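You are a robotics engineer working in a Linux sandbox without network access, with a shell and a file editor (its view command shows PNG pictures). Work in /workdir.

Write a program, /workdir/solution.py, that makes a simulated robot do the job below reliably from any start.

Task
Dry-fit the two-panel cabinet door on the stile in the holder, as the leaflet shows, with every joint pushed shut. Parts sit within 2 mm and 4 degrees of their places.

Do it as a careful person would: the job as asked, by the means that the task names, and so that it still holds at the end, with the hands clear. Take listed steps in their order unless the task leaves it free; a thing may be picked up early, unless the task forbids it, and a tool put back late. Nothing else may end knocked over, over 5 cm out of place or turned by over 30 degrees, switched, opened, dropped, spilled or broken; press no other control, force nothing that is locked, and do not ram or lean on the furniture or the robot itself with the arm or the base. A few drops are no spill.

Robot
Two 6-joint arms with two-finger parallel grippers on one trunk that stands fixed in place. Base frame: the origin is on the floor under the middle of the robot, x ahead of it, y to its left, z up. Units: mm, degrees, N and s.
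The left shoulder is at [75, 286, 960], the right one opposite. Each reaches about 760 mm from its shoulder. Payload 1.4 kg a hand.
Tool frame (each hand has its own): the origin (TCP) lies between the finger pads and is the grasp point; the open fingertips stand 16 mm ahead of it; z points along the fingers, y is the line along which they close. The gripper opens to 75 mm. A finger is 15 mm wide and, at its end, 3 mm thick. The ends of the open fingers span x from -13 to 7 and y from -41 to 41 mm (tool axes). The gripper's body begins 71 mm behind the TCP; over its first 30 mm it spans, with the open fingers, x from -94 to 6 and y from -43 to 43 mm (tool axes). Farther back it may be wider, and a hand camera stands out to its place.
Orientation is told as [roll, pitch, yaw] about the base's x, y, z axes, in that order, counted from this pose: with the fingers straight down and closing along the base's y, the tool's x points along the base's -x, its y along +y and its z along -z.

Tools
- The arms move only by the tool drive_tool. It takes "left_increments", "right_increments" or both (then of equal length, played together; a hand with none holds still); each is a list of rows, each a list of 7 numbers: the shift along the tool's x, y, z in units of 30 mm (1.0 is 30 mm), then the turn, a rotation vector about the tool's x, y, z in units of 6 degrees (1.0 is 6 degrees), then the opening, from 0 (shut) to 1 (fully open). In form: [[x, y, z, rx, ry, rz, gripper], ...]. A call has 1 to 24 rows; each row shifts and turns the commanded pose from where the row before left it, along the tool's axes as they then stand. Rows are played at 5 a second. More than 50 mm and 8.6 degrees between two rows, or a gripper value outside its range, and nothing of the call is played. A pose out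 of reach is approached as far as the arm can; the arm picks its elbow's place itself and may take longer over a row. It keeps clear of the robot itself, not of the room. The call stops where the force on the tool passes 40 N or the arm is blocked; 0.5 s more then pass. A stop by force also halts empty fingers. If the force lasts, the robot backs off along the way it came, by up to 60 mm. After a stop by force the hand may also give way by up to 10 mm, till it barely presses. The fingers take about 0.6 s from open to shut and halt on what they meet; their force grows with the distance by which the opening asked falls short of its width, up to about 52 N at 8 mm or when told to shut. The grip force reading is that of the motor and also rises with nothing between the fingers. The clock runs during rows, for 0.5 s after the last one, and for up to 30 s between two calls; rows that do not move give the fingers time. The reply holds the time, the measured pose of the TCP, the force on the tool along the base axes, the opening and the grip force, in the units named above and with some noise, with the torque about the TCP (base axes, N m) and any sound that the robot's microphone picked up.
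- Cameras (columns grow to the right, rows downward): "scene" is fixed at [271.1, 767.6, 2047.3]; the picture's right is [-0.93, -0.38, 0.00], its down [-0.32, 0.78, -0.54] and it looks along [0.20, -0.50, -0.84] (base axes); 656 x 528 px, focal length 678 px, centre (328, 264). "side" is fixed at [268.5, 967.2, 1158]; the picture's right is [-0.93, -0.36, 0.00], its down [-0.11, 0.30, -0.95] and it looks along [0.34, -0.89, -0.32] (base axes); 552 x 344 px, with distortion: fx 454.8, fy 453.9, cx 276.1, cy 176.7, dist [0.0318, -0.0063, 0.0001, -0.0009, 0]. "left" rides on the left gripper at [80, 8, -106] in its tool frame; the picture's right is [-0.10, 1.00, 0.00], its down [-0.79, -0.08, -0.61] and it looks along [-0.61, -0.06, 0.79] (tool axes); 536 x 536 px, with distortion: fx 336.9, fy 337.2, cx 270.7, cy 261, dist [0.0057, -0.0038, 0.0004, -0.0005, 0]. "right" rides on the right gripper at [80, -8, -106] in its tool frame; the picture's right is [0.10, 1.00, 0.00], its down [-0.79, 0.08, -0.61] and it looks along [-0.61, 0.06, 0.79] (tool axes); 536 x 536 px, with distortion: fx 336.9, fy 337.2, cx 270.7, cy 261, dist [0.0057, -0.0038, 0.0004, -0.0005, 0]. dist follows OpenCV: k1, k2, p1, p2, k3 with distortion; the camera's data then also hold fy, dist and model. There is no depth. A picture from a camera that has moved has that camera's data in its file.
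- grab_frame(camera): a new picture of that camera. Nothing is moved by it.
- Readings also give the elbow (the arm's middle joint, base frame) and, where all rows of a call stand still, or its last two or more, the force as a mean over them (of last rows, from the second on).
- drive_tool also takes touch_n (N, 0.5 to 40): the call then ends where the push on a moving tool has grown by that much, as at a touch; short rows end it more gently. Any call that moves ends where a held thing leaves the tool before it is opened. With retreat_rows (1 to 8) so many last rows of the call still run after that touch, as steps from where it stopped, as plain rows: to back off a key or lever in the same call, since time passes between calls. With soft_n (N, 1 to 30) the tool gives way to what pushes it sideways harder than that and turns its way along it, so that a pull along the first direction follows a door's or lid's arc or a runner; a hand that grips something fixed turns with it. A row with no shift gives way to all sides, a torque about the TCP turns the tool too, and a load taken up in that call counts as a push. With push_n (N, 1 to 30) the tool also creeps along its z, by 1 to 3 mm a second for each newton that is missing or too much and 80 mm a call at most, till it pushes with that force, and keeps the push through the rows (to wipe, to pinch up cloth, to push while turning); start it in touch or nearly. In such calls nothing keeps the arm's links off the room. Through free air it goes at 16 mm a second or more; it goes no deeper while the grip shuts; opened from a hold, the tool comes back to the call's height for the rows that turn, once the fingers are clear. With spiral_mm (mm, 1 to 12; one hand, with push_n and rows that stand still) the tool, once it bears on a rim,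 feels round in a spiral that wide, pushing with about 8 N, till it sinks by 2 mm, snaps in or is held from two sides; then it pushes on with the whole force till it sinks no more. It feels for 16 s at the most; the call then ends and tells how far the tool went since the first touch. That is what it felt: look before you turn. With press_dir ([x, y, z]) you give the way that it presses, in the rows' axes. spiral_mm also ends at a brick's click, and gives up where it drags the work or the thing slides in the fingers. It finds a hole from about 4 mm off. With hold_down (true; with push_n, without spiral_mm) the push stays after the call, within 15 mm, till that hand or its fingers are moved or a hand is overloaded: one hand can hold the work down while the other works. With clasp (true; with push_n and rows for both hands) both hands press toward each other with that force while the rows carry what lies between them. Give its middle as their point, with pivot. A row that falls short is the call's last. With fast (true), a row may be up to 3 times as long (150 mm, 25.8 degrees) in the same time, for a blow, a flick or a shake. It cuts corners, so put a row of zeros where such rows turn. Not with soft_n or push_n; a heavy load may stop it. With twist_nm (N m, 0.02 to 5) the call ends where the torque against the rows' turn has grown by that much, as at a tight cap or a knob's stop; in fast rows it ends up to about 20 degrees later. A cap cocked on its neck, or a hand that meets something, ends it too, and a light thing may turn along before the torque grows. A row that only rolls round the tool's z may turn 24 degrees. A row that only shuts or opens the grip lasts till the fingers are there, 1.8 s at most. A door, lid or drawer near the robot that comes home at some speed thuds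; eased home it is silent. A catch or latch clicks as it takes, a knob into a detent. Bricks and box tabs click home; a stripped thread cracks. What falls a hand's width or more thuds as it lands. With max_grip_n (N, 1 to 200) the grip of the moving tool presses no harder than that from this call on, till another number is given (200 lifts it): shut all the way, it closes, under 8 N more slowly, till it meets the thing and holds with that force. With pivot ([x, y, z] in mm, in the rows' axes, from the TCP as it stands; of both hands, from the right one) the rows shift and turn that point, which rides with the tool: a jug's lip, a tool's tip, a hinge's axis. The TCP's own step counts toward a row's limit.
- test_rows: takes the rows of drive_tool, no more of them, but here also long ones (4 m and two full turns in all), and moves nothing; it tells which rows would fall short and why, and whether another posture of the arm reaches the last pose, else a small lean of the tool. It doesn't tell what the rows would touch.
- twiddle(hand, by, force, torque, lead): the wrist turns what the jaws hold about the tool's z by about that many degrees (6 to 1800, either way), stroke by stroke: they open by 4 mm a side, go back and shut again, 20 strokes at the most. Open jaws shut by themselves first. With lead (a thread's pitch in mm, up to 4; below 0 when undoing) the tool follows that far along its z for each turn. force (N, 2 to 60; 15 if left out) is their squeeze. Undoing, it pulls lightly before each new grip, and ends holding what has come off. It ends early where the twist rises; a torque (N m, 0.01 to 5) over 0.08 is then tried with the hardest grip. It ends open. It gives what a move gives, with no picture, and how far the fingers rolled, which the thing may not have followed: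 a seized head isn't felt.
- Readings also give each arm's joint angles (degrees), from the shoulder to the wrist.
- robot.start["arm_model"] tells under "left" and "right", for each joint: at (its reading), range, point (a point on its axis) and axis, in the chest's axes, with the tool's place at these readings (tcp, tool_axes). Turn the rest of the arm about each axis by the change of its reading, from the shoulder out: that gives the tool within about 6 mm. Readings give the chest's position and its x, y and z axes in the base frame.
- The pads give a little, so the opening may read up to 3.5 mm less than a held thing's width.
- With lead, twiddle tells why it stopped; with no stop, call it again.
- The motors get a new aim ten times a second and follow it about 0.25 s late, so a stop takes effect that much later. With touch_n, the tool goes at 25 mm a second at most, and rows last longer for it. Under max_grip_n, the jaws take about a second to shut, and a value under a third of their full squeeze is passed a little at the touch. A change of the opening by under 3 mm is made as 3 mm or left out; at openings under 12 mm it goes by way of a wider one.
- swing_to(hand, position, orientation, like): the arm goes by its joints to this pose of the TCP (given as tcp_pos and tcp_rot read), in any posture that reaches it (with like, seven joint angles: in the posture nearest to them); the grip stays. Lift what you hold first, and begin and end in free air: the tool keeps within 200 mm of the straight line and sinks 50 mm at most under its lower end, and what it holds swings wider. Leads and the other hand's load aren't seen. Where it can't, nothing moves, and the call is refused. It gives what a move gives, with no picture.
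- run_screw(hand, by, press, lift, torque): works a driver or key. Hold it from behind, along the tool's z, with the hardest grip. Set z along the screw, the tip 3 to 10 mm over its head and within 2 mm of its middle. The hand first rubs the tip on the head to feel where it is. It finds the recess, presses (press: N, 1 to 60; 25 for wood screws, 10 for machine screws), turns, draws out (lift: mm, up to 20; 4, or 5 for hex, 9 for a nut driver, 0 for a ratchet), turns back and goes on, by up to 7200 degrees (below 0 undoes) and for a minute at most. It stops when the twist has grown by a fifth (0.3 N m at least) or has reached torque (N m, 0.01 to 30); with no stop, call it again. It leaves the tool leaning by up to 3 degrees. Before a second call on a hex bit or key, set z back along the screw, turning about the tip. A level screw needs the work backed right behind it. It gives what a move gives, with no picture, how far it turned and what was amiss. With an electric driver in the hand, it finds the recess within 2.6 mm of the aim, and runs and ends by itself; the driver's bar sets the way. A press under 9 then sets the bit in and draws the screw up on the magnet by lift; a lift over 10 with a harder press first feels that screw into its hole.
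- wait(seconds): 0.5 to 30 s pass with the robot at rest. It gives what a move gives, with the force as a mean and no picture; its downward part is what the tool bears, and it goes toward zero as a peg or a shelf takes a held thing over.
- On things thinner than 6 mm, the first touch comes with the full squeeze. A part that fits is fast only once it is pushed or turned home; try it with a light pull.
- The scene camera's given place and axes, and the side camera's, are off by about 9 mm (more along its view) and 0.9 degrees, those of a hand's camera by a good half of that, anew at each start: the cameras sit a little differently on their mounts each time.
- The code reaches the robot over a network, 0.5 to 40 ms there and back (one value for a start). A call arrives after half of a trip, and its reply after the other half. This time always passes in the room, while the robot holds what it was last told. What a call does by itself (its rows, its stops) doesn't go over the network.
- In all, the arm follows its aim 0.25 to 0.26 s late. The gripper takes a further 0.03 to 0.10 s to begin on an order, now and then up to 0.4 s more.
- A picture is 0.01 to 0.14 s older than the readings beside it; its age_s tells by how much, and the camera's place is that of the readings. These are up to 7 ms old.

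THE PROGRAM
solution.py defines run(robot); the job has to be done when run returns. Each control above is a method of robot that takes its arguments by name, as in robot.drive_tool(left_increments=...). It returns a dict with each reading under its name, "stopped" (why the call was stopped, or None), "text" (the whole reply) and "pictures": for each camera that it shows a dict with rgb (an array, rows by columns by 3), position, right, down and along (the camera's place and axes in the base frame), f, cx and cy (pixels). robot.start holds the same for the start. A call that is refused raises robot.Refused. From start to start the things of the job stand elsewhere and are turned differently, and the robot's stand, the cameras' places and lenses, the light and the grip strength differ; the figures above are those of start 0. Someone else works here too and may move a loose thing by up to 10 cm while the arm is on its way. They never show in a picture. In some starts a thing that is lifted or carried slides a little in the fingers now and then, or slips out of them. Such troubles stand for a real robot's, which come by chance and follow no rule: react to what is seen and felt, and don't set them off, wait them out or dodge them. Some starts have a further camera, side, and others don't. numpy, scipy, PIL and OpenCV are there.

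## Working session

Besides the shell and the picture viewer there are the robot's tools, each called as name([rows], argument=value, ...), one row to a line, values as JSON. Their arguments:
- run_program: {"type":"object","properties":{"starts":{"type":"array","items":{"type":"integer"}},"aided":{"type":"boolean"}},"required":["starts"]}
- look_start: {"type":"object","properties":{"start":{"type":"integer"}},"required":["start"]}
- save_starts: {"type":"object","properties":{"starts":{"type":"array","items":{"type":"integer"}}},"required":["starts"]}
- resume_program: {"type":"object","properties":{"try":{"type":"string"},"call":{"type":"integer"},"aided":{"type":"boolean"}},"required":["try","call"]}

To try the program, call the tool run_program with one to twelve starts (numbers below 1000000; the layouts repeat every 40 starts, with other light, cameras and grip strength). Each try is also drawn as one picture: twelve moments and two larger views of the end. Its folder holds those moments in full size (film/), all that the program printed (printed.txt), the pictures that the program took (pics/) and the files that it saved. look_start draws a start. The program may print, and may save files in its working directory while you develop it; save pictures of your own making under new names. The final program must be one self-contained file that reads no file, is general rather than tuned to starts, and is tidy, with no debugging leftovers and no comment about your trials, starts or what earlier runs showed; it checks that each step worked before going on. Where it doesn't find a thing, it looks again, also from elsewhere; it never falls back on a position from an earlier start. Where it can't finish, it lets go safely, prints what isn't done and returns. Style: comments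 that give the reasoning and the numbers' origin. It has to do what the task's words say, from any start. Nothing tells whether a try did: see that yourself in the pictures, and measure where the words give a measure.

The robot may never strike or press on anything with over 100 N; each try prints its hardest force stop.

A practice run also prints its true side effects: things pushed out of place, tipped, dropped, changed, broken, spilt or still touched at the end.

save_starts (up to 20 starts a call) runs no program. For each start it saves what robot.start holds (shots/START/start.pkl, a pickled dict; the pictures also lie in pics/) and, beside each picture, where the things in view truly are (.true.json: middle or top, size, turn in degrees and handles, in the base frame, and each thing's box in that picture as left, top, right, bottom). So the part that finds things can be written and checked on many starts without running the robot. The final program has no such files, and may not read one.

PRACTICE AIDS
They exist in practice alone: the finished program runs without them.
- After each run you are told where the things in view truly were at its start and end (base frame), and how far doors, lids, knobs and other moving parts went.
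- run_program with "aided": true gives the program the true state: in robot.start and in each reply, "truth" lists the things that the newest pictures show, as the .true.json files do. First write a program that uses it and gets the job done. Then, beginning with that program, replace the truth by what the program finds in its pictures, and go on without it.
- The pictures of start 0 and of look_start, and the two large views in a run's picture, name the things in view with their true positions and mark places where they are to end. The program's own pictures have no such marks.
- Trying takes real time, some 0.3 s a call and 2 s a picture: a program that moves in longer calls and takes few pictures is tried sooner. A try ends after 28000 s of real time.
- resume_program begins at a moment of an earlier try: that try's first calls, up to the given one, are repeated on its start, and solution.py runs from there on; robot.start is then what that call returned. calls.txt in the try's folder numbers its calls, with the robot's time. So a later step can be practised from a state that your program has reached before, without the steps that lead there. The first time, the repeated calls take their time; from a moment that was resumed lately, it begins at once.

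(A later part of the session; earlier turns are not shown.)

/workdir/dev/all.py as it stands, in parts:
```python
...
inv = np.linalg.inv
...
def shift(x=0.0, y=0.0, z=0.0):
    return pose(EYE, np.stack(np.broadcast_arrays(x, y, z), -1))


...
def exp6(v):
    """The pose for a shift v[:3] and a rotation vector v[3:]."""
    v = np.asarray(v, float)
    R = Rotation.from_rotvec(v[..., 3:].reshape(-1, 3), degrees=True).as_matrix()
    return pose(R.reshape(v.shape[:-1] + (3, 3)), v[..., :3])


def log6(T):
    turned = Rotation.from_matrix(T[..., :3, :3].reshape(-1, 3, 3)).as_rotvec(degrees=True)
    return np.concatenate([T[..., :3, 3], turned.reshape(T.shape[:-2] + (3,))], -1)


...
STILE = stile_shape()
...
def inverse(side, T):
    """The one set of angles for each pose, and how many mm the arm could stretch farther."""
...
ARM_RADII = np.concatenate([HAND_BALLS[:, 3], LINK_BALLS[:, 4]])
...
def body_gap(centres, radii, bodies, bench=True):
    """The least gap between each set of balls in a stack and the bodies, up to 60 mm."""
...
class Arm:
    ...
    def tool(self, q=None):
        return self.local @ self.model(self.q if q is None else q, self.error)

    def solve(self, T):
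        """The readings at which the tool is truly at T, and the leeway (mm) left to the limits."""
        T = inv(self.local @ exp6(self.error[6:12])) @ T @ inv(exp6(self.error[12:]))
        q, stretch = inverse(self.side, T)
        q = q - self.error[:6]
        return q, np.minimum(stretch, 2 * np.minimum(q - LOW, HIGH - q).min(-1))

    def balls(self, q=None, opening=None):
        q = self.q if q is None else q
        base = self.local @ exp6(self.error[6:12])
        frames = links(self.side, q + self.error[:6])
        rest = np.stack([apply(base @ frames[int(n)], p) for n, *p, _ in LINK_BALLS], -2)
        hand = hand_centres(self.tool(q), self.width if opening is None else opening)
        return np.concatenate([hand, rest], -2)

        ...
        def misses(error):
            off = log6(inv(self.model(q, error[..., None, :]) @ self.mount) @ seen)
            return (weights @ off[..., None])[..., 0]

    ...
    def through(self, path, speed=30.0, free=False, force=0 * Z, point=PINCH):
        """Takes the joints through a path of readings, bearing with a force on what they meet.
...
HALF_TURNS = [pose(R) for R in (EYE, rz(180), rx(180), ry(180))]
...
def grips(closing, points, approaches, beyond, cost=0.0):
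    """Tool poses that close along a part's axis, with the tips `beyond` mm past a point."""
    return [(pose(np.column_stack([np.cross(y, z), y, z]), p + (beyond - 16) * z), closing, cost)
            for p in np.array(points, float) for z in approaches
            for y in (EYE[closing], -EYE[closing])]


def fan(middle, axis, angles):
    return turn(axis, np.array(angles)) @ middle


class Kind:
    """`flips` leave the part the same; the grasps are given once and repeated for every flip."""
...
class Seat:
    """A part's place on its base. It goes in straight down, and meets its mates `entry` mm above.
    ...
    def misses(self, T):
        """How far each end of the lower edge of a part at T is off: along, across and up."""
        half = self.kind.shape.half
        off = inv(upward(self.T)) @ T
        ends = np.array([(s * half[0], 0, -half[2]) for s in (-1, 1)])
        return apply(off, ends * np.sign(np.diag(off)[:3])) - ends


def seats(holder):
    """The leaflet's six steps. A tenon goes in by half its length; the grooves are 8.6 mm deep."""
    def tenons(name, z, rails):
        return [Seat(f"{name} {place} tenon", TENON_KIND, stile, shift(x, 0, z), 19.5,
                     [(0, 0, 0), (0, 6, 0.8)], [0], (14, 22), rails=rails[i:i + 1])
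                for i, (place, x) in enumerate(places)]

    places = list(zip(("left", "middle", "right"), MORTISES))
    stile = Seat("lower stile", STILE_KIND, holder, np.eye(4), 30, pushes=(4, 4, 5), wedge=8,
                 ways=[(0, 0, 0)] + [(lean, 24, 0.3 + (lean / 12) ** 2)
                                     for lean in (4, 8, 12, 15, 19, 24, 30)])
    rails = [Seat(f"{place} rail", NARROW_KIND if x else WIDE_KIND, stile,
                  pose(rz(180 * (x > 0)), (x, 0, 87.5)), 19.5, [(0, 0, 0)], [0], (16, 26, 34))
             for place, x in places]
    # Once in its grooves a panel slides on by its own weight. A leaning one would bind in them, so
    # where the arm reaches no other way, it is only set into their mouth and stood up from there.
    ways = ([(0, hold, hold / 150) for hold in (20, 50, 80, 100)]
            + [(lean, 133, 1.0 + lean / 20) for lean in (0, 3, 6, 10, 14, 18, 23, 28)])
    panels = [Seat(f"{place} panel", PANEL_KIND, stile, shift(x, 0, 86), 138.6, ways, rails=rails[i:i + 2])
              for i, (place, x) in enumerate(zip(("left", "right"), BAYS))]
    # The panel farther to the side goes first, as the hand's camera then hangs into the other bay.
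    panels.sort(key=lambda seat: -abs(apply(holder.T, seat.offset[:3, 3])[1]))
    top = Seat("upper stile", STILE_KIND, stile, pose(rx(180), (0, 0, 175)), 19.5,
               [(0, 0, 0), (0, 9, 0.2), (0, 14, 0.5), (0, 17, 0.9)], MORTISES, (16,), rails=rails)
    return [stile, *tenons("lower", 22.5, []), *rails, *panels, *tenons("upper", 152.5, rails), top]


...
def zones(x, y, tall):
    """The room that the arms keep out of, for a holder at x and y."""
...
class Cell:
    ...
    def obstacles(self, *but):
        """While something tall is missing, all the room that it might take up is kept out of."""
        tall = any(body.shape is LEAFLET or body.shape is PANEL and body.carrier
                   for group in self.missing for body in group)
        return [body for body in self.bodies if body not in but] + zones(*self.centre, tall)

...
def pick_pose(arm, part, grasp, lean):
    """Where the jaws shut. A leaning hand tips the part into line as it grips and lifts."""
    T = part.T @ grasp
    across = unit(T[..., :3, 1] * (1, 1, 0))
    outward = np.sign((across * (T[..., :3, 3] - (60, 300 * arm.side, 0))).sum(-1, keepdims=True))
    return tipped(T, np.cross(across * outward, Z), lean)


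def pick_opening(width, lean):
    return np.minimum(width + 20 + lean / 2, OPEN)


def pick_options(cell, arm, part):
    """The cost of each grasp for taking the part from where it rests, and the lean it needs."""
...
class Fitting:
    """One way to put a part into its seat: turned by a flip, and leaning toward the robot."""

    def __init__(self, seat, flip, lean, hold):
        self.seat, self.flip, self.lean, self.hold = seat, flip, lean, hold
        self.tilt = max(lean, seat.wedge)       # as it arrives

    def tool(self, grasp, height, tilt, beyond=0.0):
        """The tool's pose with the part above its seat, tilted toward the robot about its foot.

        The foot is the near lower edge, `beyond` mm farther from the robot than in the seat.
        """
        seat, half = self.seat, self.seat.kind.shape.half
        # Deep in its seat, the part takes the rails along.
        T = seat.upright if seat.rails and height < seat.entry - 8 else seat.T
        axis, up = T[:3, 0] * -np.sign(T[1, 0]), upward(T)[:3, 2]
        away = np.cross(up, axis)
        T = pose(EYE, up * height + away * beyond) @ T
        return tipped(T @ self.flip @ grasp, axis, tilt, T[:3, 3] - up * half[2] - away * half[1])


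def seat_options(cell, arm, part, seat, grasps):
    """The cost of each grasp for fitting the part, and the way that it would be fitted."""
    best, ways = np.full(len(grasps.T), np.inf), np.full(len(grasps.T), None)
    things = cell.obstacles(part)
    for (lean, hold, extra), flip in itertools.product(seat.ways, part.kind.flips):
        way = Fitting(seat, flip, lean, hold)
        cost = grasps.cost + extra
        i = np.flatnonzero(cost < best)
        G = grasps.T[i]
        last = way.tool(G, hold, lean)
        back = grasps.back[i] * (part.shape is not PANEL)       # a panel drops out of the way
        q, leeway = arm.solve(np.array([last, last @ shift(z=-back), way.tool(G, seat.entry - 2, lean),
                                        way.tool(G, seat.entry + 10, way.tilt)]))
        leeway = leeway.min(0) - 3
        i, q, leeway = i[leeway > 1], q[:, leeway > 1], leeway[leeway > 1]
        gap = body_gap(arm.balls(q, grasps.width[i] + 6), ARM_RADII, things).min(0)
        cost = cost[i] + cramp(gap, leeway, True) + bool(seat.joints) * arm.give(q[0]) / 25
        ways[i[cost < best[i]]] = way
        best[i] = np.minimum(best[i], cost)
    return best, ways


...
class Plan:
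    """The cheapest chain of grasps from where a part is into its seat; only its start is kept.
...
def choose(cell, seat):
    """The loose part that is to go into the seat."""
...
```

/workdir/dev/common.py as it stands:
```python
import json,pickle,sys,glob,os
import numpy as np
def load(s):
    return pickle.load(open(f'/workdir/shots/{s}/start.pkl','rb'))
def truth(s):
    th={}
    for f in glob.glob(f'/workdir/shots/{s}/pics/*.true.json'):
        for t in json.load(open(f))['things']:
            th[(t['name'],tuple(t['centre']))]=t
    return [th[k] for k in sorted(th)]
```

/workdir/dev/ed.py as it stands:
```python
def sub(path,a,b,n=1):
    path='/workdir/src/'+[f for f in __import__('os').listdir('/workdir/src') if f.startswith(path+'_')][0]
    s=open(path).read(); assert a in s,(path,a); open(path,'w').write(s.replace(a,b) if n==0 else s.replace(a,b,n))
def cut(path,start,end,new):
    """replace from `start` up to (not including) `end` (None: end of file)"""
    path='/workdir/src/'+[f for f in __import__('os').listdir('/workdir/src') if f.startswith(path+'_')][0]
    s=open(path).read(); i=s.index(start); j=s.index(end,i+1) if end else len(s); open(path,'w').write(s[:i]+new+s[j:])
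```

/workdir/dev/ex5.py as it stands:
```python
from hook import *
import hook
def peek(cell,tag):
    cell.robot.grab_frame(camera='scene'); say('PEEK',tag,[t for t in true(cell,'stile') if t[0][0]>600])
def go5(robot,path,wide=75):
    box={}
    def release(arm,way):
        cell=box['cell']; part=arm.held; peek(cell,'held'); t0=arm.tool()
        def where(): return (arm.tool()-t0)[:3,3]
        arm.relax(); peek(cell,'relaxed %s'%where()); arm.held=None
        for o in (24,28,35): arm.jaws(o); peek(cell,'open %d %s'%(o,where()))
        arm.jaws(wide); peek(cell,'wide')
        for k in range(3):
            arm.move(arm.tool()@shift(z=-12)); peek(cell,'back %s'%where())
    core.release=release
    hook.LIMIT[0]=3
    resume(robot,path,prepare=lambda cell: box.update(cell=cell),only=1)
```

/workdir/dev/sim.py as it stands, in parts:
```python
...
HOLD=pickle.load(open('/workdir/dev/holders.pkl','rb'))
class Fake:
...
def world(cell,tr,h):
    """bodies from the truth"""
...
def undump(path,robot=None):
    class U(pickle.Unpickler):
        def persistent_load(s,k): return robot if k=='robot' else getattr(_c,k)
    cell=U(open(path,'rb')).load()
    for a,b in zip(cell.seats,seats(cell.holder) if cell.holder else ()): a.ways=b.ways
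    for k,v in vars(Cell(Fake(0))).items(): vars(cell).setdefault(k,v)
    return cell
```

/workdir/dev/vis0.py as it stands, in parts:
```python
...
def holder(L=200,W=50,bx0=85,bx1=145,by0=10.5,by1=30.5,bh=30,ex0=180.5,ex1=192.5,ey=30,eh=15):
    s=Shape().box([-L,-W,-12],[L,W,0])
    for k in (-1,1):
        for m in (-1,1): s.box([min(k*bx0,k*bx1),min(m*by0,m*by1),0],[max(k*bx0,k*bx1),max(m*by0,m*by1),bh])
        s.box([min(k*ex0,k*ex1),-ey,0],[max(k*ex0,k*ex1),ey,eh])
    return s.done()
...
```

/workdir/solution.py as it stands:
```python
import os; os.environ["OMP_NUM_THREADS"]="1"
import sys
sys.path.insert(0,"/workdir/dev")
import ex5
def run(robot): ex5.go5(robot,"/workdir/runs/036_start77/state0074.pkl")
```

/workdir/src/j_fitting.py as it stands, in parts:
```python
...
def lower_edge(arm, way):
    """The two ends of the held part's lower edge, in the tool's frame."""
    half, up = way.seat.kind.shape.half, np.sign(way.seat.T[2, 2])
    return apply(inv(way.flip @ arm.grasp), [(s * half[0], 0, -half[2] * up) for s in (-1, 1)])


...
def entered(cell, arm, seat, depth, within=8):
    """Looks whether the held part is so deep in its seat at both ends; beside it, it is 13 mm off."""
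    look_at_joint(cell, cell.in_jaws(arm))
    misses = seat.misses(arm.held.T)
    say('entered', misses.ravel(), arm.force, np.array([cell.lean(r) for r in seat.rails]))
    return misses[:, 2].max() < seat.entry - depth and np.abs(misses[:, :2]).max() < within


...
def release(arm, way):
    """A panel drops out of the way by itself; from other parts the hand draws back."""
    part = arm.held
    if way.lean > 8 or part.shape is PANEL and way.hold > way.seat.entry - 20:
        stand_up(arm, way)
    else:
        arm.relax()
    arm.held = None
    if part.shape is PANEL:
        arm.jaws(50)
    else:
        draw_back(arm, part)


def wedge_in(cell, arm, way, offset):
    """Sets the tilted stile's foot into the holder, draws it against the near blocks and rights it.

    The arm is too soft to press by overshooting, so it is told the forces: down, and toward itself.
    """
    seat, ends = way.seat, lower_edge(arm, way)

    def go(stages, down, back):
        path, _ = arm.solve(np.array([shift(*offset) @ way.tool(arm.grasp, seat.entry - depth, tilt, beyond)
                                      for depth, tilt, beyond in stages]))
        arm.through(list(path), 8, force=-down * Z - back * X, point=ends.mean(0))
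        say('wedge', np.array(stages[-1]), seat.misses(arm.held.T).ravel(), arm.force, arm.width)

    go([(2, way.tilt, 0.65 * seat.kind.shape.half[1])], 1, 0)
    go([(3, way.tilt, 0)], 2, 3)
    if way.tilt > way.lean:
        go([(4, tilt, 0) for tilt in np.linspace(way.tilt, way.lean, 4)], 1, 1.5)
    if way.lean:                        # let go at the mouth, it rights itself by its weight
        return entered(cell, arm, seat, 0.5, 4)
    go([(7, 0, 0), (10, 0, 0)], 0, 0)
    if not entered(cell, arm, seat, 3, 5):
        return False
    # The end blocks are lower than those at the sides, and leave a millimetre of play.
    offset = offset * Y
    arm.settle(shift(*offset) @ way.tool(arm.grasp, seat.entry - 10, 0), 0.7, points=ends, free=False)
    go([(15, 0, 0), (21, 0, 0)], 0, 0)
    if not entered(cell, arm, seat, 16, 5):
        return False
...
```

```bash
cd /workdir/dev && cat core.py | head -20 && cat > t30.py <<'E'
from sim import *
cell=undump('/workdir/runs/036_start77/state0074.pkl',Fake(37))
seat=cell.seats[0]; print(cell.holder.T[:3,3], [ (a.name,np.round(a.error,1)) for a in cell.arms])
part=[b for b in cell.bodies if b.shape is STILE][0]
K=Kind(STILE,1.5,HALF_TURNS[:2],[g for x in (0,32,60,90) for g in grips(1,[(x,0,8),(x,0,16)],fan(-Z,1,range(-90,91,7)),2,x/150)+(grips(2,[(x,0,0)],fan(Y,2,range(-60,61,15)),5,x/150) if x else [])],45)
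G=K.grasps; print(len(G.T))
things=[cell.holder]+zones(*cell.centre,False)
arm=cell.left
for hy in (90,-10):
  cell.holder.T[1,3]=hy
  for zc in (0,1):
    for lean in (0,4,8,12,15,19):
        best=[]
        for flip in K.flips:
            way=Fitting(seat,flip,lean,24)
            T=way.tool(G.T,24,lean)
            q,lee=arm.solve(T); _,stretch=inverse(arm.side,inv(exp6(arm.error[6:12]))@T@inv(exp6(arm.error[12:])))
            gap=body_gap(arm.balls(q,G.width+6),ARM_RADII,things)
            ok=(gap>1)&((G.width>30)==zc)
            i=np.flatnonzero(ok)
            if len(i): i=i[lee[i].argmax()]; best.append((lee[i],stretch[i],gap[i],q[i],T[i]))
        if best:
            b=max(best,key=lambda b:b[0]); print(hy,'zc',zc,'lean',lean,'lee %.0f stretch %.0f gap %.0f'%b[:3],np.round(b[3]),np.round(b[4][:3,3]),np.round(b[4][:3,2],2),np.round(b[4][:3,0],2))
E
python3 t30.py
```

```text
import glob,sys,pickle,json,time,os
_src=''.join(open(f).read() for f in sorted(glob.glob('/workdir/src/[a-z]_*.py')))
exec(compile(_src,'/workdir/dev/all.py','exec')); open('/workdir/dev/all.py','w').write(_src)
from common import load,truth
np.set_printoptions(precision=1,suppress=True,linewidth=170)
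def draw(v,bodies,scene=None,k=1,im=None,col=(0,255,0)):
    if im is None: im=cv2.resize(v.rgb[:,:,::-1],None,fx=k,fy=k,interpolation=cv2.INTER_CUBIC)
    for b in bodies:
        e=Edges(v,b,bodies if scene is None else scene)
        for u in e.uv: cv2.circle(im,(int((u[0]+.5)*k),int((u[1]+.5)*k)),1 if k>1 else 0,col,-1)
    return im
def mosaic(ims,n,path='/workdir/dev/m.png'):
    h=max(i.shape[0] for i in ims); w=max(i.shape[1] for i in ims)
    ims=[np.pad(i,((0,h-i.shape[0]),(0,w-i.shape[1]),(0,0))) for i in ims]
    while len(ims)%n: ims.append(np.zeros_like(ims[0]))
    cv2.imwrite(path,np.vstack([np.hstack(ims[i:i+n]) for i in range(0,len(ims),n)]))
def truth_bodies(tr):
    B=[]
    for t in tr:
        sh={'door stile':STILE,'narrow rail':NARROW_RAIL,'wide rail':WIDE_RAIL,'door panel':PANEL,'tenon block':BLOCK,'panel stand':STAND,'beech tenon':TENON}.get(t['name'])
[633.9  63.7 774.5] [('left', array([  0. ,   1.1,   0.3,   2.4,  -1.1,  -6.3,   8.1, -18.3,   3.2,   0.2,  -0.5,  -0.2,   0.8,   0.8,  -1.2,   0.3,   0.4,   0.5])), ('right', array([ -0.7,   0.6,   0.2,   1.3,  -0.8,  -0.1,  -6.3, -24.1,   1.6,  -0.4,  -0.3,  -0.6,   0.7,   0.1,  -0.6,  -0.1,   0.2,  -0. ]))]
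900
90 zc 0 lean 0 lee -42 stretch -42 gap 23 [  2.  78.  22.  74.  40. -81.] [635. 161. 815.] [-0.  -0.8 -0.6] [ 0.   0.6 -0.8]
90 zc 0 lean 4 lee -24 stretch -24 gap 24 [  4.  77.  22.  70.  48. -79.] [632. 160. 817.] [ 0.  -0.7 -0.7] [ 0.1  0.7 -0.7]
90 zc 0 lean 8 lee -6 stretch -6 gap 25 [  4.  77.  22.  66.  48. -79.] [629. 160. 818.] [ 0.1 -0.7 -0.7] [ 0.1  0.7 -0.7]
90 zc 0 lean 12 lee 13 stretch 13 gap 32 [  6.  66.  41.  54.  56. -77.] [624. 158. 827.] [ 0.2 -0.6 -0.8] [ 0.1  0.8 -0.6]
90 zc 0 lean 15 lee 28 stretch 28 gap 31 [  6.  60.  53.  45.  56. -77.] [622. 158. 827.] [ 0.2 -0.6 -0.8] [ 0.2  0.8 -0.6]
90 zc 0 lean 19 lee 48 stretch 48 gap 25 [  5.  54.  64.  37.  63. -78.] [618. 187. 827.] [ 0.3 -0.5 -0.8] [ 0.2  0.9 -0.5]
90 zc 1 lean 0 lee 21 stretch 99 gap 3 [ 33.  78.  86. -77. 123. -83.] [622.  58. 798.] [ 1. -0.  0.] [0. 1. 0.]
90 zc 1 lean 4 lee -255 stretch -255 gap 19 [ -0.  96.  22. 144.  31. -83.] [639. 159. 800.] [-0.5 -0.9 -0. ] [-0.9  0.5 -0.1]
90 zc 1 lean 8 lee -249 stretch -249 gap 23 [ -0.  95.  22. 141.  31. -83.] [637. 159. 800.] [-0.5 -0.9 -0.1] [-0.8  0.5 -0.1]
90 zc 1 lean 12 lee -243 stretch -243 gap 28 [ -0.  94.  22. 138.  31. -84.] [635. 160. 801.] [-0.5 -0.9 -0.1] [-0.8  0.5 -0.2]
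90 zc 1 lean 15 lee -237 stretch -237 gap 32 [ -0.  94.  22. 136.  31. -84.] [634. 160. 802.] [-0.5 -0.9 -0.1] [-0.8  0.5 -0.2]
90 zc 1 lean 19 lee -230 stretch -230 gap 36 [ -0.  93.  22. 133.  31. -84.] [632. 160. 802.] [-0.5 -0.9 -0.2] [-0.8  0.5 -0.3]
-10 zc 0 lean 0 lee -27 stretch -27 gap 2 [  8.  82.  22.  56.  27. -65.] [635.  63. 813.] [-0.  -0.9 -0.4] [ 0.   0.4 -0.9]
-10 zc 0 lean 4 lee -12 stretch -12 gap 8 [  8.  81.  22.  53.  28. -65.] [632.  63. 821.] [ 0.  -0.9 -0.4] [ 0.1  0.4 -0.9]
-10 zc 0 lean 8 lee 3 stretch 3 gap 8 [  9.  77.  30.  45.  29. -65.] [629.  63. 822.] [ 0.1 -0.9 -0.4] [ 0.1  0.4 -0.9]
-10 zc 0 lean 12 lee 19 stretch 19 gap 8 [  9.  70.  46.  33.  29. -66.] [625.  63. 822.] [ 0.1 -0.9 -0.4] [ 0.2  0.4 -0.9]
-10 zc 0 lean 15 lee 30 stretch 30 gap 9 [  9.  66.  54.  26.  30. -66.] [623.  63. 822.] [ 0.1 -0.9 -0.4] [ 0.2  0.4 -0.9]
-10 zc 0 lean 19 lee 45 stretch 45 gap 24 [ 10.  58.  63.  27.  44. -70.] [619.  91. 824.] [ 0.2 -0.8 -0.6] [ 0.3  0.6 -0.7]
-10 zc 1 lean 0 lee 44 stretch 57 gap 1 [ 41.  84.  69. -66. 116. -83.] [622. -67. 798.] [ 1.  -0.3  0. ] [0.3 1.  0. ]
-10 zc 1 lean 4 lee -44 stretch -44 gap 4 [ 48. 104.  22. -48. 153. -89.] [ 620. -103.  798.] [1.  0.2 0.1] [-0.2  1.  -0. ]
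-10 zc 1 lean 8 lee -216 stretch -216 gap 2 [ 47. 100.  22. 154. 164. -66.] [624. -79. 799.] [0.5 0.9 0.1] [ 0.8 -0.5  0.1]
-10 zc 1 lean 12 lee -239 stretch -239 gap 4 [ 49. 101.  22. 158. 161. -59.] [ 622. -109.  799.] [0.5 0.9 0.1] [ 0.8 -0.5  0.2]
-10 zc 1 lean 15 lee -240 stretch -240 gap 31 [  6.  93.  22. 133.  26. -80.] [634.  90. 802.] [-0.5 -0.9 -0.1] [-0.8  0.5 -0.2]
-10 zc 1 lean 19 lee -231 stretch -231 gap 37 [  6.  92.  22. 130.  26. -79.] [633.  90. 802.] [-0.5 -0.9 -0.2] [-0.8  0.5 -0.3]
```

```bash
cd /workdir && cat dev/t9.py && PYTHONPATH=dev python3 - <<'E'
from ed import *
sub('h','''    """One way to put a part into its seat: turned by a flip, and leaning toward the robot."""

    def __init__(self, seat, flip, lean, hold):
        self.seat, self.flip, self.lean, self.hold = seat, flip, lean, hold
        self.tilt = max(lean, seat.wedge)       # as it arrives

    def tool(self, grasp, height, tilt, beyond=0.0):
        """The tool's pose with the part above its seat, tilted toward the robot about its foot.

        The foot is the near lower edge, `beyond` mm farther from the robot than in the seat.
        """''','''    """One way to put a part into its seat: turned by a flip, and leaning to the robot or from it."""

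    def __init__(self, seat, flip, lean, hold):
        self.seat, self.flip, self.lean, self.hold = seat, flip, abs(lean), hold
        self.toward = X if lean < 0 else -X     # where it leans
        self.tilt = max(self.lean, seat.wedge)  # as it arrives

    def tool(self, grasp, height, tilt, beyond=0.0):
        """The tool's pose with the part above its seat, tilted about its foot.

        The foot is the edge that is then lowest; it is `beyond` mm off its side of the seat.
        """''')
sub('h','''T[:3, 0] * -np.sign(T[1, 0]), upward''','''T[:3, 0] * np.sign(T[1, 0]) * self.toward[0], upward''')
sub('h','''        last = way.tool(G, hold, lean)
''','''        last = way.tool(G, hold, way.lean)
''')
sub('h','''way.tool(G, seat.entry - 2, lean),''','''way.tool(G, seat.entry - 2, way.lean),''')
sub('f','''    stile = Seat("lower stile", STILE_KIND, holder, np.eye(4), 30, pushes=(4, 4, 5), wedge=8,
                 ways=[(0, 0, 0)] + [(lean, 24, 0.3 + (lean / 12) ** 2)
                                     for lean in (4, 8, 12, 15, 19, 24, 30)])''','''    # The slot's 0.8 mm of play take a stile that leans by less than 16 degrees; else it topples.
    stile = Seat("lower stile", STILE_KIND, holder, np.eye(4), 30, pushes=(4, 4, 5), wedge=8,
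                 ways=[(0, 0, 0)] + [(sign * lean, hold, 0.3 + (lean / 10) ** 2) for sign in (1, -1)
                                     for lean, hold in ((4, 21), (8, 23), (11, 24))])''')
cut('j','def wedge_in','    go([(7, 0, 0)','''def wedge_in(cell, arm, way, offset):
    """Sets the tilted stile's foot into the holder, draws it against the blocks and rights it.

    The arm is too soft to press by overshooting, so it is told the forces: down, and to the side.
    """
    seat, ends = way.seat, lower_edge(arm, way)

    def go(stages, down, aside):
        path, _ = arm.solve(np.array([shift(*offset) @ way.tool(arm.grasp, seat.entry - depth, tilt, beyond)
                                      for depth, tilt, beyond in stages]))
        arm.through(list(path), 8, force=aside * way.toward - down * Z, point=ends.mean(0))
        say('wedge', np.array(stages[-1]), seat.misses(arm.held.T).ravel(), arm.force, arm.width)

    go([(2, way.tilt, 0.65 * seat.kind.shape.half[1])], 1, 0)
    go([(3, way.tilt, 0)], 2, 3)
    go([(4, tilt, 0) for tilt in np.linspace(way.tilt, way.lean, 4)], 1, 1.5)
    if way.lean:                        # let go with both lower edges in, it rights itself
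        go([(seat.entry - way.hold, way.lean, 0)], 1.5, 1)
        return entered(cell, arm, seat, 3, 4)
''')
sub('j','''    if way.lean > 8 or part.shape is PANEL and way.hold > way.seat.entry - 20:''','''    if part.shape is PANEL and way.hold > way.seat.entry - 20:''')
E
sed -n '/^def wedge_in/,/^def sway/p' src/j_fitting.py
```

```text
from sim import *
import core as C
C.say=lambda *a:0
for n in map(int,sys.argv[1:]):
    cell=Cell(Fake(n)); h=HOLD[n][1]; h=np.round((h[:2]-[-3,-10])/50)*50+[-3,-10]; W=world(cell,truth(n),h); out=[]; t0=time.time()
    for a in cell.arms: a.q=PARKED
    pool=W['stile']+W['rail']+W['tenon']+W['panel']; cell.seats=seats(cell.holder)
    for s in cell.seats:
        try: p=choose(cell,s)
        except Setback: p=Part('x',s.kind,s.T); cell.bodies.append(p); out.append('none')
        else:
          if s.flip(p) is not None: out.append('in')
          else:
            P=Plan(cell,p,s); e=min((seat_options(cell,a,p,s,p.kind.grasps) for a in cell.arms),key=lambda o:o[0].min()); w=P.way or e[1][e[0].argmin()]
            out.append('%s%.1f%s'%(p.name[0],P.cost,'' if P.way else 'H')+('' if s.kind not in (STILE_KIND,PANEL_KIND) else '(%s,%s,%s)'%(int(P.lean) if np.isfinite(P.cost) else '-',w and w.lean,w and w.hold)))
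        p.T=s.T; p.carrier=None; cell.seat(s,p,np.eye(4))
    print(n,h.astype(int),' '.join(out),'%.0fs'%(time.time()-t0),flush=True)
def wedge_in(cell, arm, way, offset):
    """Sets the tilted stile's foot into the holder, draws it against the blocks and rights it.

    The arm is too soft to press by overshooting, so it is told the forces: down, and to the side.
    """
    seat, ends = way.seat, lower_edge(arm, way)

    def go(stages, down, aside):
        path, _ = arm.solve(np.array([shift(*offset) @ way.tool(arm.grasp, seat.entry - depth, tilt, beyond)
                                      for depth, tilt, beyond in stages]))
        arm.through(list(path), 8, force=aside * way.toward - down * Z, point=ends.mean(0))
        say('wedge', np.array(stages[-1]), seat.misses(arm.held.T).ravel(), arm.force, arm.width)

    go([(2, way.tilt, 0.65 * seat.kind.shape.half[1])], 1, 0)
    go([(3, way.tilt, 0)], 2, 3)
    go([(4, tilt, 0) for tilt in np.linspace(way.tilt, way.lean, 4)], 1, 1.5)
    if way.lean:                        # let go with both lower edges in, it rights itself
        go([(seat.entry - way.hold, way.lean, 0)], 1.5, 1)
        return entered(cell, arm, seat, 3, 4)
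    go([(7, 0, 0), (10, 0, 0)], 0, 0)
    if not entered(cell, arm, seat, 3, 5):
        return False
    # The end blocks are lower than those at the sides, and leave a millimetre of play.
    offset = offset * Y
    arm.settle(shift(*offset) @ way.tool(arm.grasp, seat.entry - 10, 0), 0.7, points=ends, free=False)
    go([(15, 0, 0), (21, 0, 0)], 0, 0)
    if not entered(cell, arm, seat, 16, 5):
        return False
    go([(seat.entry, 0, 0)], 0, 0)
    return True


def sway(seat):
```

```bash
cd /workdir/dev && cat > t31.py <<'E'
from sim import *
import core as C
C.say=lambda *a:0
for n in map(int,sys.argv[1:]):
    cell=Cell(Fake(n)); h=HOLD[n][1]; h=np.round((h[:2]-[-3,-10])/50)*50+[-3,-10]; W=world(cell,truth(n),h); t0=time.time()
    for a in cell.arms: a.q=a.parked
    cell.seats=seats(cell.holder); s=cell.seats[0]; p=choose(cell,s)
    if s.flip(p) is not None: print(n,'in'); continue
    P=Plan(cell,p,s); out=[]
    for a in cell.arms:
        c,w=seat_options(cell,a,p,s,p.kind.grasps)
        for zc in (0,1):
            cc=np.where((p.kind.grasps.width>30)==zc,c,np.inf); i=cc.argmin()
            out.append('%s%s %.1f/%s'%(a.name[0],'yz'[zc],cc[i],w[i] and np.isfinite(cc[i]) and int(-w[i].lean*w[i].toward[0])))
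    print(n,h.astype(int),'%.1f'%P.cost,P.way and int(-P.way.lean*P.way.toward[0]),'picklean',getattr(P,'lean',None),out,[(q.T[:3,3].round(),abs(q.T[2,2]).round()) for q in W['stile']],flush=True)
E
python3 t31.py 0 38 6 14 37 32 5 15 1 7 19 21 24 25 10 11
```

```text
0 [647 -60] inf None picklean None ['ly inf/None', 'lz inf/None', 'ry inf/None', 'rz inf/None'] [(array([437., -79., 750.]), np.float64(0.0)), (array([666., -74., 774.]), np.float64(1.0))]
38 [647  40] inf None picklean None ['ly inf/None', 'lz inf/None', 'ry inf/None', 'rz inf/None'] [(array([449.,  53., 750.]), np.float64(0.0)), (array([700., 250., 762.]), np.float64(1.0))]
6 [647  90] inf None picklean None ['ly inf/None', 'lz inf/None', 'ry inf/None', 'rz inf/None'] [(array([440.,  58., 750.]), np.float64(0.0)), (array([719., 164., 762.]), np.float64(1.0))]
14 [647  90] inf None picklean None ['ly inf/None', 'lz inf/None', 'ry inf/None', 'rz inf/None'] [(array([539.,  69., 750.]), np.float64(0.0)), (array([ 806., -200.,  762.]), np.float64(1.0))]
37 [647  90] inf None picklean None ['ly inf/None', 'lz inf/None', 'ry inf/None', 'rz inf/None'] [(array([462.,  46., 750.]), np.float64(0.0)), (array([558.,  81., 762.]), np.float64(1.0))]
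32 [ 597 -110] inf None picklean None ['ly inf/None', 'lz inf/None', 'ry inf/None', 'rz inf/None'] [(array([ 427., -153.,  750.]), np.float64(0.0)), (array([ 503., -145.,  759.]), np.float64(0.0))]
5 [597 -60] inf None picklean None ['ly inf/None', 'lz inf/None', 'ry inf/None', 'rz inf/None'] [(array([433., -93., 750.]), np.float64(0.0)), (array([587., -35., 774.]), np.float64(1.0))]
15 [597 -60] inf None picklean None ['ly inf/None', 'lz inf/None', 'ry inf/None', 'rz inf/None'] [(array([384., -83., 750.]), np.float64(0.0)), (array([630., -64., 774.]), np.float64(1.0))]
1 [597 -10] inf None picklean None ['ly inf/None', 'lz inf/None', 'ry inf/None', 'rz inf/None'] [(array([409.,  -6., 750.]), np.float64(0.0)), (array([695., -37., 762.]), np.float64(1.0))]
7 [597  40] inf None picklean None ['ly inf/None', 'lz inf/None', 'ry inf/None', 'rz inf/None'] [(array([384.,   4., 750.]), np.float64(0.0)), (array([639.,  50., 774.]), np.float64(1.0))]
19 [597  40] inf None picklean None ['ly inf/None', 'lz inf/None', 'ry inf/None', 'rz inf/None'] [(array([417.,  56., 750.]), np.float64(0.0)), (array([651.,  71., 774.]), np.float64(1.0))]
21 [597  40] inf None picklean None ['ly inf/None', 'lz inf/None', 'ry inf/None', 'rz inf/None'] [(array([355.,  11., 762.]), np.float64(1.0)), (array([441.,  -5., 750.]), np.float64(0.0))]
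24 [597  40] inf None picklean None ['ly inf/None', 'lz inf/None', 'ry inf/None', 'rz inf/None'] [(array([410.,  26., 750.]), np.float64(0.0)), (array([639.,  70., 774.]), np.float64(1.0))]
25 [597  40] inf None picklean None ['ly inf/None', 'lz inf/None', 'ry inf/None', 'rz inf/None'] [(array([419.,  37., 750.]), np.float64(0.0)), (array([677., 176., 750.]), np.float64(0.0))]
10 [597  90] inf None picklean None ['ly inf/None', 'lz inf/None', 'ry inf/None', 'rz inf/None'] [(array([343., 134., 762.]), np.float64(1.0)), (array([462., 114., 750.]), np.float64(0.0))]
11 [597  90] inf None picklean None ['ly inf/None', 'lz inf/None', 'ry inf/None', 'rz inf/None'] [(array([411.,  77., 750.]), np.float64(0.0)), (array([656.,  15., 774.]), np.float64(1.0))]
```

```bash
cd /workdir/dev && sed -i 's/cell.seats=seats(cell.holder); s=/cell.missing=[]; cell.seats=seats(cell.holder); s=/; s/,\[(q.T.*flush/,[q.T[:3,3].astype(int).tolist() for q in W["stile"]],flush/' t31.py && python3 t31.py 0 38 6 14 37 32 5 15 1 7 19 21 24 25 10 11
```

```text
0 [647 -60] 2.9 None picklean 0.0 ['ly inf/None', 'lz 1.0/-4', 'ry inf/None', 'rz 1.0/-4'] [[437, -79, 750], [666, -74, 774]]
38 [647  40] 3.0 None picklean 10.0 ['ly inf/None', 'lz 1.0/-4', 'ry inf/None', 'rz 1.0/-4'] [[449, 53, 750], [700, 250, 762]]
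6 [647  90] 6.0 None picklean 40.0 ['ly inf/None', 'lz 1.0/-4', 'ry inf/None', 'rz 1.0/-4'] [[440, 58, 750], [719, 164, 762]]
14 [647  90] inf None picklean None ['ly inf/None', 'lz 1.7/-8', 'ry inf/None', 'rz 1.7/-8'] [[539, 69, 750], [806, -200, 762]]
37 [647  90] 2.4 None picklean 10.0 ['ly inf/None', 'lz 1.0/-4', 'ry inf/None', 'rz 1.0/-4'] [[462, 46, 750], [558, 81, 762]]
32 [ 597 -110] 1.4 -8 picklean 0.0 ['ly 1.8/8', 'lz 1.0/-4', 'ry 1.1/8', 'rz 1.2/-8'] [[427, -153, 750], [503, -145, 759]]
5 [597 -60] 2.6 8 picklean 20.0 ['ly 1.4/8', 'lz 1.0/-4', 'ry 1.3/8', 'rz 1.0/-4'] [[433, -93, 750], [587, -35, 774]]
15 [597 -60] 1.8 8 picklean 0.0 ['ly 1.4/8', 'lz 1.0/-4', 'ry 1.3/8', 'rz 1.0/-4'] [[384, -83, 750], [630, -64, 774]]
1 [597 -10] 4.6 8 picklean 30.0 ['ly 1.3/8', 'lz 1.0/-4', 'ry 1.6/8', 'rz 1.0/-4'] [[409, -6, 750], [695, -37, 762]]
7 [597  40] 1.7 4 picklean 0.0 ['ly 1.4/8', 'lz 1.0/-4', 'ry 1.3/4', 'rz 1.0/-4'] [[384, 4, 750], [639, 50, 774]]
19 [597  40] 2.1 8 picklean 10.0 ['ly 1.4/8', 'lz 1.1/-4', 'ry 1.3/4', 'rz 1.0/-4'] [[417, 56, 750], [651, 71, 774]]
21 [597  40] 1.7 -8 picklean 0.0 ['ly 1.4/8', 'lz 1.2/-8', 'ry 2.0/11', 'rz 1.2/-8'] [[355, 11, 762], [441, -5, 750]]
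24 [597  40] 1.9 8 picklean 0.0 ['ly 1.4/8', 'lz 1.0/-4', 'ry 2.5/8', 'rz 1.0/-4'] [[410, 26, 750], [639, 70, 774]]
25 [597  40] inf None picklean None ['ly 1.4/8', 'lz 1.0/-4', 'ry 1.3/4', 'rz 1.0/-4'] [[419, 37, 750], [677, 176, 750]]
10 [597  90] 1.7 -8 picklean 0.0 ['ly 1.2/8', 'lz 1.2/-8', 'ry 1.6/8', 'rz 1.2/-8'] [[343, 134, 762], [462, 114, 750]]
11 [597  90] 1.9 8 picklean 0.0 ['ly 1.2/8', 'lz 1.2/-8', 'ry 1.6/8', 'rz 1.0/-4'] [[411, 77, 750], [656, 15, 773]]
```

```bash
cd /workdir/dev && cat > t32.py <<'E'
from sim import *
import core as C
C.say=lambda *a:0
for n in map(int,sys.argv[1:]):
    cell=Cell(Fake(n)); h=HOLD[n][1]; h=np.round((h[:2]-[-3,-10])/50)*50+[-3,-10]; W=world(cell,truth(n),h); t0=time.time()
    for a in cell.arms: a.q=a.parked
    cell.missing=[]; cell.seats=seats(cell.holder); s=cell.seats[0]; p=choose(cell,s)
    print(n,[t for t in truth(n) if 'stile' in t['name']])
    for dx in (0,-10,-20):
      p.T=shift(dx)@p.T
      for a in cell.arms:
        c,l=pick_options(cell,a,p); i=c.argmin(); print(dx,a.name,c[i].round(1),l[i],np.isfinite(c).sum(),log6(p.kind.grasps.T[i]))
      p.T=shift(-dx)@p.T
E
python3 t32.py 14 25; ls -d ../runs/*start14 ../runs/*start25 ../runs/*start54 ../runs/*start65 2>/dev/null
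```

```text
14 [{'name': 'door stile', 'centre': [539.0, 69.0, 750.0], 'size': [360.0, 20.0, 45.0], 'yaw': -88.0, 'tilt': 90, 'foot_top_z': [740.0, 760.0], 'box': [107, 251, 364, 307]}, {'name': 'door stile', 'centre': [806.0, -200.0, 762.0], 'size': [360.0, 20.0, 45.0], 'yaw': 75.0, 'tilt': 0, 'foot_top_z': [740.0, 785.0], 'box': [191, 396, 220, 424]}]
0 left inf 0.0 0 [ -7.    0.   20.1   0.  150.   -0. ]
0 right inf 0.0 0 [ -7.    0.   20.1   0.  150.   -0. ]
-10 left inf 0.0 0 [ -7.    0.   20.1   0.  150.   -0. ]
-10 right inf 0.0 0 [ -7.    0.   20.1   0.  150.   -0. ]
-20 left inf 0.0 0 [ -7.    0.   20.1   0.  150.   -0. ]
-20 right inf 0.0 0 [ -7.    0.   20.1   0.  150.   -0. ]
25 [{'name': 'door stile', 'centre': [419.0, 37.0, 750.0], 'size': [360.0, 20.0, 45.0], 'yaw': -89.0, 'tilt': 90, 'foot_top_z': [740.0, 760.0], 'box': [50, 178, 337, 259]}, {'name': 'door stile', 'centre': [677.0, 176.0, 750.0], 'size': [360.0, 20.0, 45.0], 'yaw': -93.0, 'tilt': 90, 'foot_top_z': [740.0, 760.0], 'box': [211, 319, 378, 356]}]
0 left inf 0.0 0 [ -7.    0.   20.1   0.  150.   -0. ]
0 right inf 0.0 0 [ -7.    0.   20.1   0.  150.   -0. ]
-10 left inf 0.0 0 [ -7.    0.   20.1   0.  150.   -0. ]
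-10 right inf 0.0 0 [ -7.    0.   20.1   0.  150.   -0. ]
-20 left inf 0.0 0 [ -7.    0.   20.1   0.  150.   -0. ]
-20 right inf 0.0 0 [ -7.    0.   20.1   0.  150.   -0. ]
```

```bash
cd /workdir && ls runs | awk -F'_start' '{printf "%s:%s(%d) ", $1,$2,$2%40}'; echo; df -h . | tail -1; cd dev; cat > t33.py <<'E'
from sim import *
import core as C
for n in map(int,sys.argv[1:]):
    cell=Cell(Fake(n)); h=HOLD[n][1]; h=np.round((h[:2]-[-3,-10])/50)*50+[-3,-10]; W=world(cell,truth(n),h)
    for a in cell.arms: a.q=a.parked
    cell.missing=[]; cell.seats=seats(cell.holder); s=cell.seats[0]; part=choose(cell,s); G=part.kind.grasps
    print(n,h,part.T[:3,3])
    for arm in cell.arms:
      for lean in (20,30,40,50,60):
        T = pick_pose(arm, part, G.T, lean)
        q, leeway = arm.solve(np.array([T, T @ shift(z=-G.approach / 2), T @ shift(z=-G.approach), shift(z=part.kind.lift) @ T]))
        lee=leeway.min(0); i=np.flatnonzero(lee>1)
        if not len(i): print(arm.name,lean,'reach',lee.max().round()); continue
        balls=arm.balls(q[:3,i],pick_opening(G.width[i],lean))
        gaps={b.name+str(k):body_gap(balls,ARM_RADII,[b],bench=False).min(0) for k,b in enumerate(cell.obstacles())}; gaps['bench']=body_gap(balls,ARM_RADII,[]).min(0)
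        g=np.min(list(gaps.values()),0); j=g.argmax()
        print(arm.name,lean,len(i),'gap %.1f lee %.0f'%(g[j],lee[i[j]]),{k:v[j].round(1) for k,v in gaps.items() if v[j]<3},G.width[i[j]])
E
python3 t33.py 14 25 6
```

```text
002:1(1) 004:10(10) 005:10(10) 006:10(10) 006:36(36) 007:10(10) 008:10(10) 009:36(36) 010:36(36) 011:36(36) 012:36(36) 013:36(36) 014:36(36) 015:36(36) 016:36(36) 017:36(36) 018:36(36) 019:36(36) 020:36(36) 021:12(12) 021:36(36) 022:12(12) 022:36(36) 022:5(5) 023:17(17) 024:12(12) 024:20(20) 024:36(36) 024:5(5) 025:0(0) 025:21(21) 025:5(5) 026:0(0) 026:21(21) 026:5(5) 027:12(12) 027:20(20) 027:3(3) 027:9(9) 028:11(11) 028:12(12) 028:20(20) 028:3(3) 028:7(7) 028:9(9) 029:12(12) 029:20(20) 029:22(22) 029:3(3) 029:7(7) 029:9(9) 030:21(21) 031:0(0) 031:21(21) 031:35(35) 031:6(6) 032:41(1) 032:42(2) 032:44(4) 032:50(10) 032:56(16) 032:59(19) 032:69(29) 032:77(37) 034:59(19) 035:42(2) 036:41(1) 036:44(4) 036:46(6) 036:50(10) 036:56(16) 036:69(29) 036:72(32) 036:77(37) 037:69(29) 038:69(29) 039:50(10) 040:77(37) 041:46(6) 042:46(6) 043:77(37) 
/dev/vda        252G   11G   71G  14% /
14 [647.  90.] [ 806.  -200.   762.5]
left 20 reach -121.0
left 30 reach -121.0
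left 40 reach -121.0
left 50 reach -121.0
left 60 reach -121.0
right 20 9 gap -41.5 lee 18 {'holder0': np.float64(2.3), 'tenon6': np.float64(-6.7), 'tenon8': np.float64(-41.3), 'tenon9': np.float64(-5.2), 'tenon10': np.float64(-38.4), 'tenon11': np.float64(-17.3), 'panel12': np.float64(-35.5), 'panel13': np.float64(-18.6), 'block14': np.float64(-41.5), 'stand15': np.float64(-39.5), 'bench': np.float64(-37.1)} 45.0
right 30 9 gap -41.5 lee 18 {'holder0': np.float64(2.3), 'tenon6': np.float64(-6.7), 'tenon8': np.float64(-41.3), 'tenon9': np.float64(-5.2), 'tenon10': np.float64(-38.4), 'tenon11': np.float64(-17.3), 'panel12': np.float64(-35.5), 'panel13': np.float64(-18.6), 'block14': np.float64(-41.5), 'stand15': np.float64(-39.5), 'bench': np.float64(-37.1)} 45.0
right 40 9 gap -41.5 lee 18 {'holder0': np.float64(2.3), 'tenon6': np.float64(-6.7), 'tenon8': np.float64(-41.3), 'tenon9': np.float64(-5.2), 'tenon10': np.float64(-38.4), 'tenon11': np.float64(-17.3), 'panel12': np.float64(-35.5), 'panel13': np.float64(-18.6), 'block14': np.float64(-41.5), 'stand15': np.float64(-39.5), 'bench': np.float64(-37.1)} 45.0
right 50 11 gap -24.2 lee 3 {'panel12': np.float64(-1.3), 'panel13': np.float64(-24.2), 'stand15': np.float64(-3.6), 'bench': np.float64(2.1)} 20.0
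right 60 21 gap -19.3 lee 19 {'stile2': np.float64(1.0), 'panel12': np.float64(-15.1), 'panel13': np.float64(-19.3), 'stand15': np.float64(-9.5), 'bench': np.float64(-1.4)} 20.0
25 [597.  40.] [677. 176. 750.]
left 20 23 gap -42.5 lee 13 {'narrow rail3': np.float64(-25.0), 'wide rail5': np.float64(-42.5), 'bench': np.float64(-39.0)} 20.0
left 30 53 gap -14.0 lee 33 {'holder0': np.float64(-4.9), 'bench': np.float64(-14.0)} 45.0
left 40 60 gap -19.1 lee 53 {'holder0': np.float64(-12.6), 'bench': np.float64(-19.1)} 45.0
left 50 62 gap -23.2 lee 53 {'holder0': np.float64(-14.3), 'bench': np.float64(-23.2)} 45.0
left 60 63 gap -26.4 lee 69 {'holder0': np.float64(-22.2), 'bench': np.float64(-26.4)} 45.0
right 20 4 gap -56.0 lee 10 {'holder0': np.float64(-38.0), 'stile1': np.float64(-56.0), 'bench': np.float64(-39.0)} 20.0
right 30 4 gap -56.0 lee 10 {'holder0': np.float64(-38.0), 'stile1': np.float64(-56.0), 'bench': np.float64(-39.6)} 20.0
right 40 4 gap -56.0 lee 10 {'holder0': np.float64(-38.0), 'stile1': np.float64(-56.0), 'bench': np.float64(-42.1)} 20.0
right 50 6 gap -24.3 lee 4 {'holder0': np.float64(-20.8), 'bench': np.float64(-24.3)} 45.0
right 60 7 gap -27.0 lee 10 {'holder0': np.float64(-15.5), 'bench': np.float64(-27.0)} 45.0
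6 [647.  90.] [719.  164.  762.5]
left 20 38 gap -37.1 lee 34 {'holder0': np.float64(-29.7), 'narrow rail3': np.float64(-36.2), 'bench': np.float64(-37.1)} 45.0
left 30 38 gap -37.1 lee 34 {'holder0': np.float64(-29.7), 'narrow rail3': np.float64(-36.2), 'bench': np.float64(-37.1)} 45.0
left 40 70 gap 1.0 lee 7 {'holder0': np.float64(1.0)} 20.0
left 50 83 gap -2.0 lee 37 {'holder0': np.float64(-2.0)} 20.0
left 60 86 gap -6.0 lee 59 {'holder0': np.float64(-6.0), 'stile2': np.float64(2.0), 'bench': np.float64(-0.7)} 20.0
right 20 reach -19.0
right 30 reach -19.0
right 40 reach -19.0
right 50 reach -19.0
right 60 reach -9.0
```

```bash
cd /workdir/dev && sed -i 's/for a in cell.arms: a.q=PARKED/cell.missing=[]\n    for a in cell.arms: a.q=a.parked/; s/w and w.lean,w and w.hold/w and int(-w.lean*w.toward[0]),w and w.hold/' t9.py && (OMP_NUM_THREADS=1 nohup python3 t9.py $(seq 0 39) > t9.out 2>&1 &) ; cd .. && ./rs 036_start77 state0074 1 3 && cat solution.py
```

```text
import os; os.environ["OMP_NUM_THREADS"]="1"
import sys
sys.path.insert(0,"/workdir/dev")
import hook
hook.LIMIT[0]=3
def run(robot): hook.resume(robot,"/workdir/runs/036_start77/state0074.pkl",only=1)
```

resume_program(try="036_start77", call=74, aided=true)

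```text
start 77: the program ran to its end; ended at 290 s after 80 calls; force stops 0; side effects: none; picture: runs/044_start77/film.png
truly, at the start (base frame, mm): door stile middle [462.0, 46.0, 750.0], turned -90.0 degrees; narrow rail middle [504.0, 326.0, 750.0], turned -83.0 degrees; wide rail middle [583.0, 428.0, 750.0], turned -81.0 degrees; narrow rail middle [573.0, 542.0, 750.0], turned -113.0 degrees; beech tenon middle [485.0, -201.0, 765.0], turned -113.0 degrees; beech tenon middle [460.0, -262.0, 765.0], turned -113.0 degrees; beech tenon middle [531.0, -220.0, 765.0], turned -113.0 degrees; beech tenon middle [506.0, -281.0, 765.0], turned -113.0 degrees; beech tenon middle [578.0, -240.0, 765.0], turned -113.0 degrees; beech tenon middle [552.0, -300.0, 765.0], turned -113.0 degrees; door panel middle [665.0, -288.0, 818.0], turned -70.0 degrees; door panel middle [718.0, -269.0, 818.0], turned -70.0 degrees; door stile middle [558.0, 81.0, 762.0], turned 85.0 degrees; tenon block middle [519.0, -251.0, 749.0], turned -113.0 degrees
truly, at the end (base frame, mm): door stile middle [462.0, 46.0, 750.0], turned -90.0 degrees; narrow rail middle [504.0, 326.0, 750.0], turned -83.0 degrees; wide rail middle [583.0, 428.0, 750.0], turned -81.0 degrees; narrow rail middle [573.0, 542.0, 750.0], turned -113.0 degrees; beech tenon middle [485.0, -201.0, 765.0], turned -113.0 degrees; beech tenon middle [460.0, -262.0, 765.0], turned -113.0 degrees; beech tenon middle [531.0, -220.0, 765.0], turned -113.0 degrees; beech tenon middle [506.0, -281.0, 765.0], turned -113.0 degrees; beech tenon middle [578.0, -240.0, 765.0], turned -113.0 degrees; beech tenon middle [552.0, -300.0, 765.0], turned -113.0 degrees; door panel middle [665.0, -288.0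, 818.0], turned -70.0 degrees; door panel middle [718.0, -269.0, 818.0], turned -70.0 degrees; door stile middle [647.0, 90.0, 774.0], turned 90.0 degrees; tenon block middle [519.0, -251.0, 749.0], turned -113.0 degrees; panel stand middle [694.0, -277.0, 753.0], turned -70.0 degrees; leaflet middle [897.0, 467.0, 873.0], turned -81.0 degrees
calls 80
```

```bash
cd /workdir && W=220 ./ev 77 | head -60; cat dev/t9.out
```

```text
[2] ===== lower stile
[4] still rail 0.74 6.0
[4] still leaflet 0.38 12.0
[4] plan 2.4 left [7. -0. 20.1 -173.9 0. 46.6] 0.0 None
[18] plan 2.2 left [6. -0.2 19. -173.5 0.2 46.4] 0.0 None
[34] plan 0.7 right [-31.1 11.8 0. 90. -0.5 0.1] 0.0 (4, 21)
[51] wedge [2. 8. 6.5] [-0.4 -7.1 28.6 -0.4 -6.5 29.7] [-6.4 -5.5 4.8] 44.8
[52] wedge [3 8 0] [3.4 0.8 24.6 3.4 -1.1 26.3] [-7.6 -2.5 2.6] 44.8
[53] wedge [4. 4. 0.] [3.1 1.2 22.4 3.1 -1.5 24.6] [-3.8 -3. 1.4] 44.8
[54] wedge [9 4 0] [1.7 0.2 20.8 1.7 -1.2 21.8] [0.7 2.2 -3.8] 44.8
[56] entered [1.3 -0.2 21.2 1.3 -0.7 21.3] [0.7 2.2 -3.8] []
[61] look L012 ['left', 'right'] False sup 0.49/413 cam 0.0/0.0 0.1s
[61] followed [-24.2 -1.2 75.4 -33. -40.4] [0.9 -0. 0.2 0.6 -0. 15.8]
[63] seated lower stile [1. -0.3 0.4 0.6 -0.2 16.3] []
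[77] press left 0 3 give 6.8 pitch 36 sunk 8.2 [0. -0. -0.1 0. -0. 0.6] [-0.4 6.8 -2.] []
[80] seated lower stile [-0.5 -0.1 -0.1 -0.5 -0.1 0.5] []
[80] true 0.5071090340907922 [([647.0, 90.0, 774.0], 90.0, 0)]
0 [647 -60] s2.9H(0,-4,21) t2.0H t0.8 t0.7 n0.9 w0.7 n1.9H pinfH(-,23,133) pinfH(-,28,133) t2.8H t1.5 t1.5 s2.2(0,0,14) 10s
1 [597 -10] s4.6(30,8,23) t2.0H t0.7 t0.7 n0.8 w1.8H n1.6H pinfH(-,0,50) pinfH(-,10,133) t2.7H t0.9 t1.5 s2.1(0,0,14) 15s
2 [ 547 -110] s0.1(0,0,0) t0.7 t0.6 t0.6 n0.7 w0.6 n1.0 pinfH(-,0,50) pinfH(-,0,80) t1.6 t0.7 t1.4 s2.1(0,0,14) 16s
3 [497 -60] s0.3(10,0,0) t1.3 t0.6 t0.6 n0.7 w0.6 n1.5H p1.2(0,3,133) p1.1(0,0,100) t1.9 t0.7 t1.3 s2.0(0,0,14) 19s
4 [547  90] s0.3(0,0,0) t1.9H t0.7 t0.7 n0.8 w0.7 n1.6H p3.0H(0,0,50) pinfH(-,0,80) t1.6 t1.9H t1.5 s2.1(0,0,14) 18s
5 [597 -60] s2.6(20,8,23) t2.0H t0.7 t0.7 n0.8 w0.7 n1.7H pinfH(-,0,100) pinfH(-,14,133) t2.7H t0.7 t1.5 s2.1(0,0,14) 15s
6 [647  90] s6.0H(40,-4,21) t2.0H t2.1H t0.8 n1.0 w0.9 n1.9H pinfH(-,28,133) pinfH(-,28,133) t2.7H t2.1H t2.0 s2.2(0,0,14) 9s
7 [597  40] s1.7(0,4,21) t2.0H t0.8 t0.7 n0.7 w0.9 n1.8H p1.2(0,0,20) p1.9(0,14,133) t2.7H t2.0H t1.5 s2.1(0,0,14) 14s
8 [547 -60] s0.5(0,4,21) t1.0 t1.2 t0.6 n0.7 w0.6 n1.5H p1.9H(0,0,50) pinfH(-,0,50) t2.5H t0.7 t1.4 s2.1(0,0,14) 15s
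9 [547  40] s1.2(10,0,0) t1.1 t0.8 t0.6 n0.7 w0.7 n1.5H p1.4(0,6,133) p1.1(0,0,80) t2.7H t0.8 t1.4 s2.1(0,0,14) 15s
```

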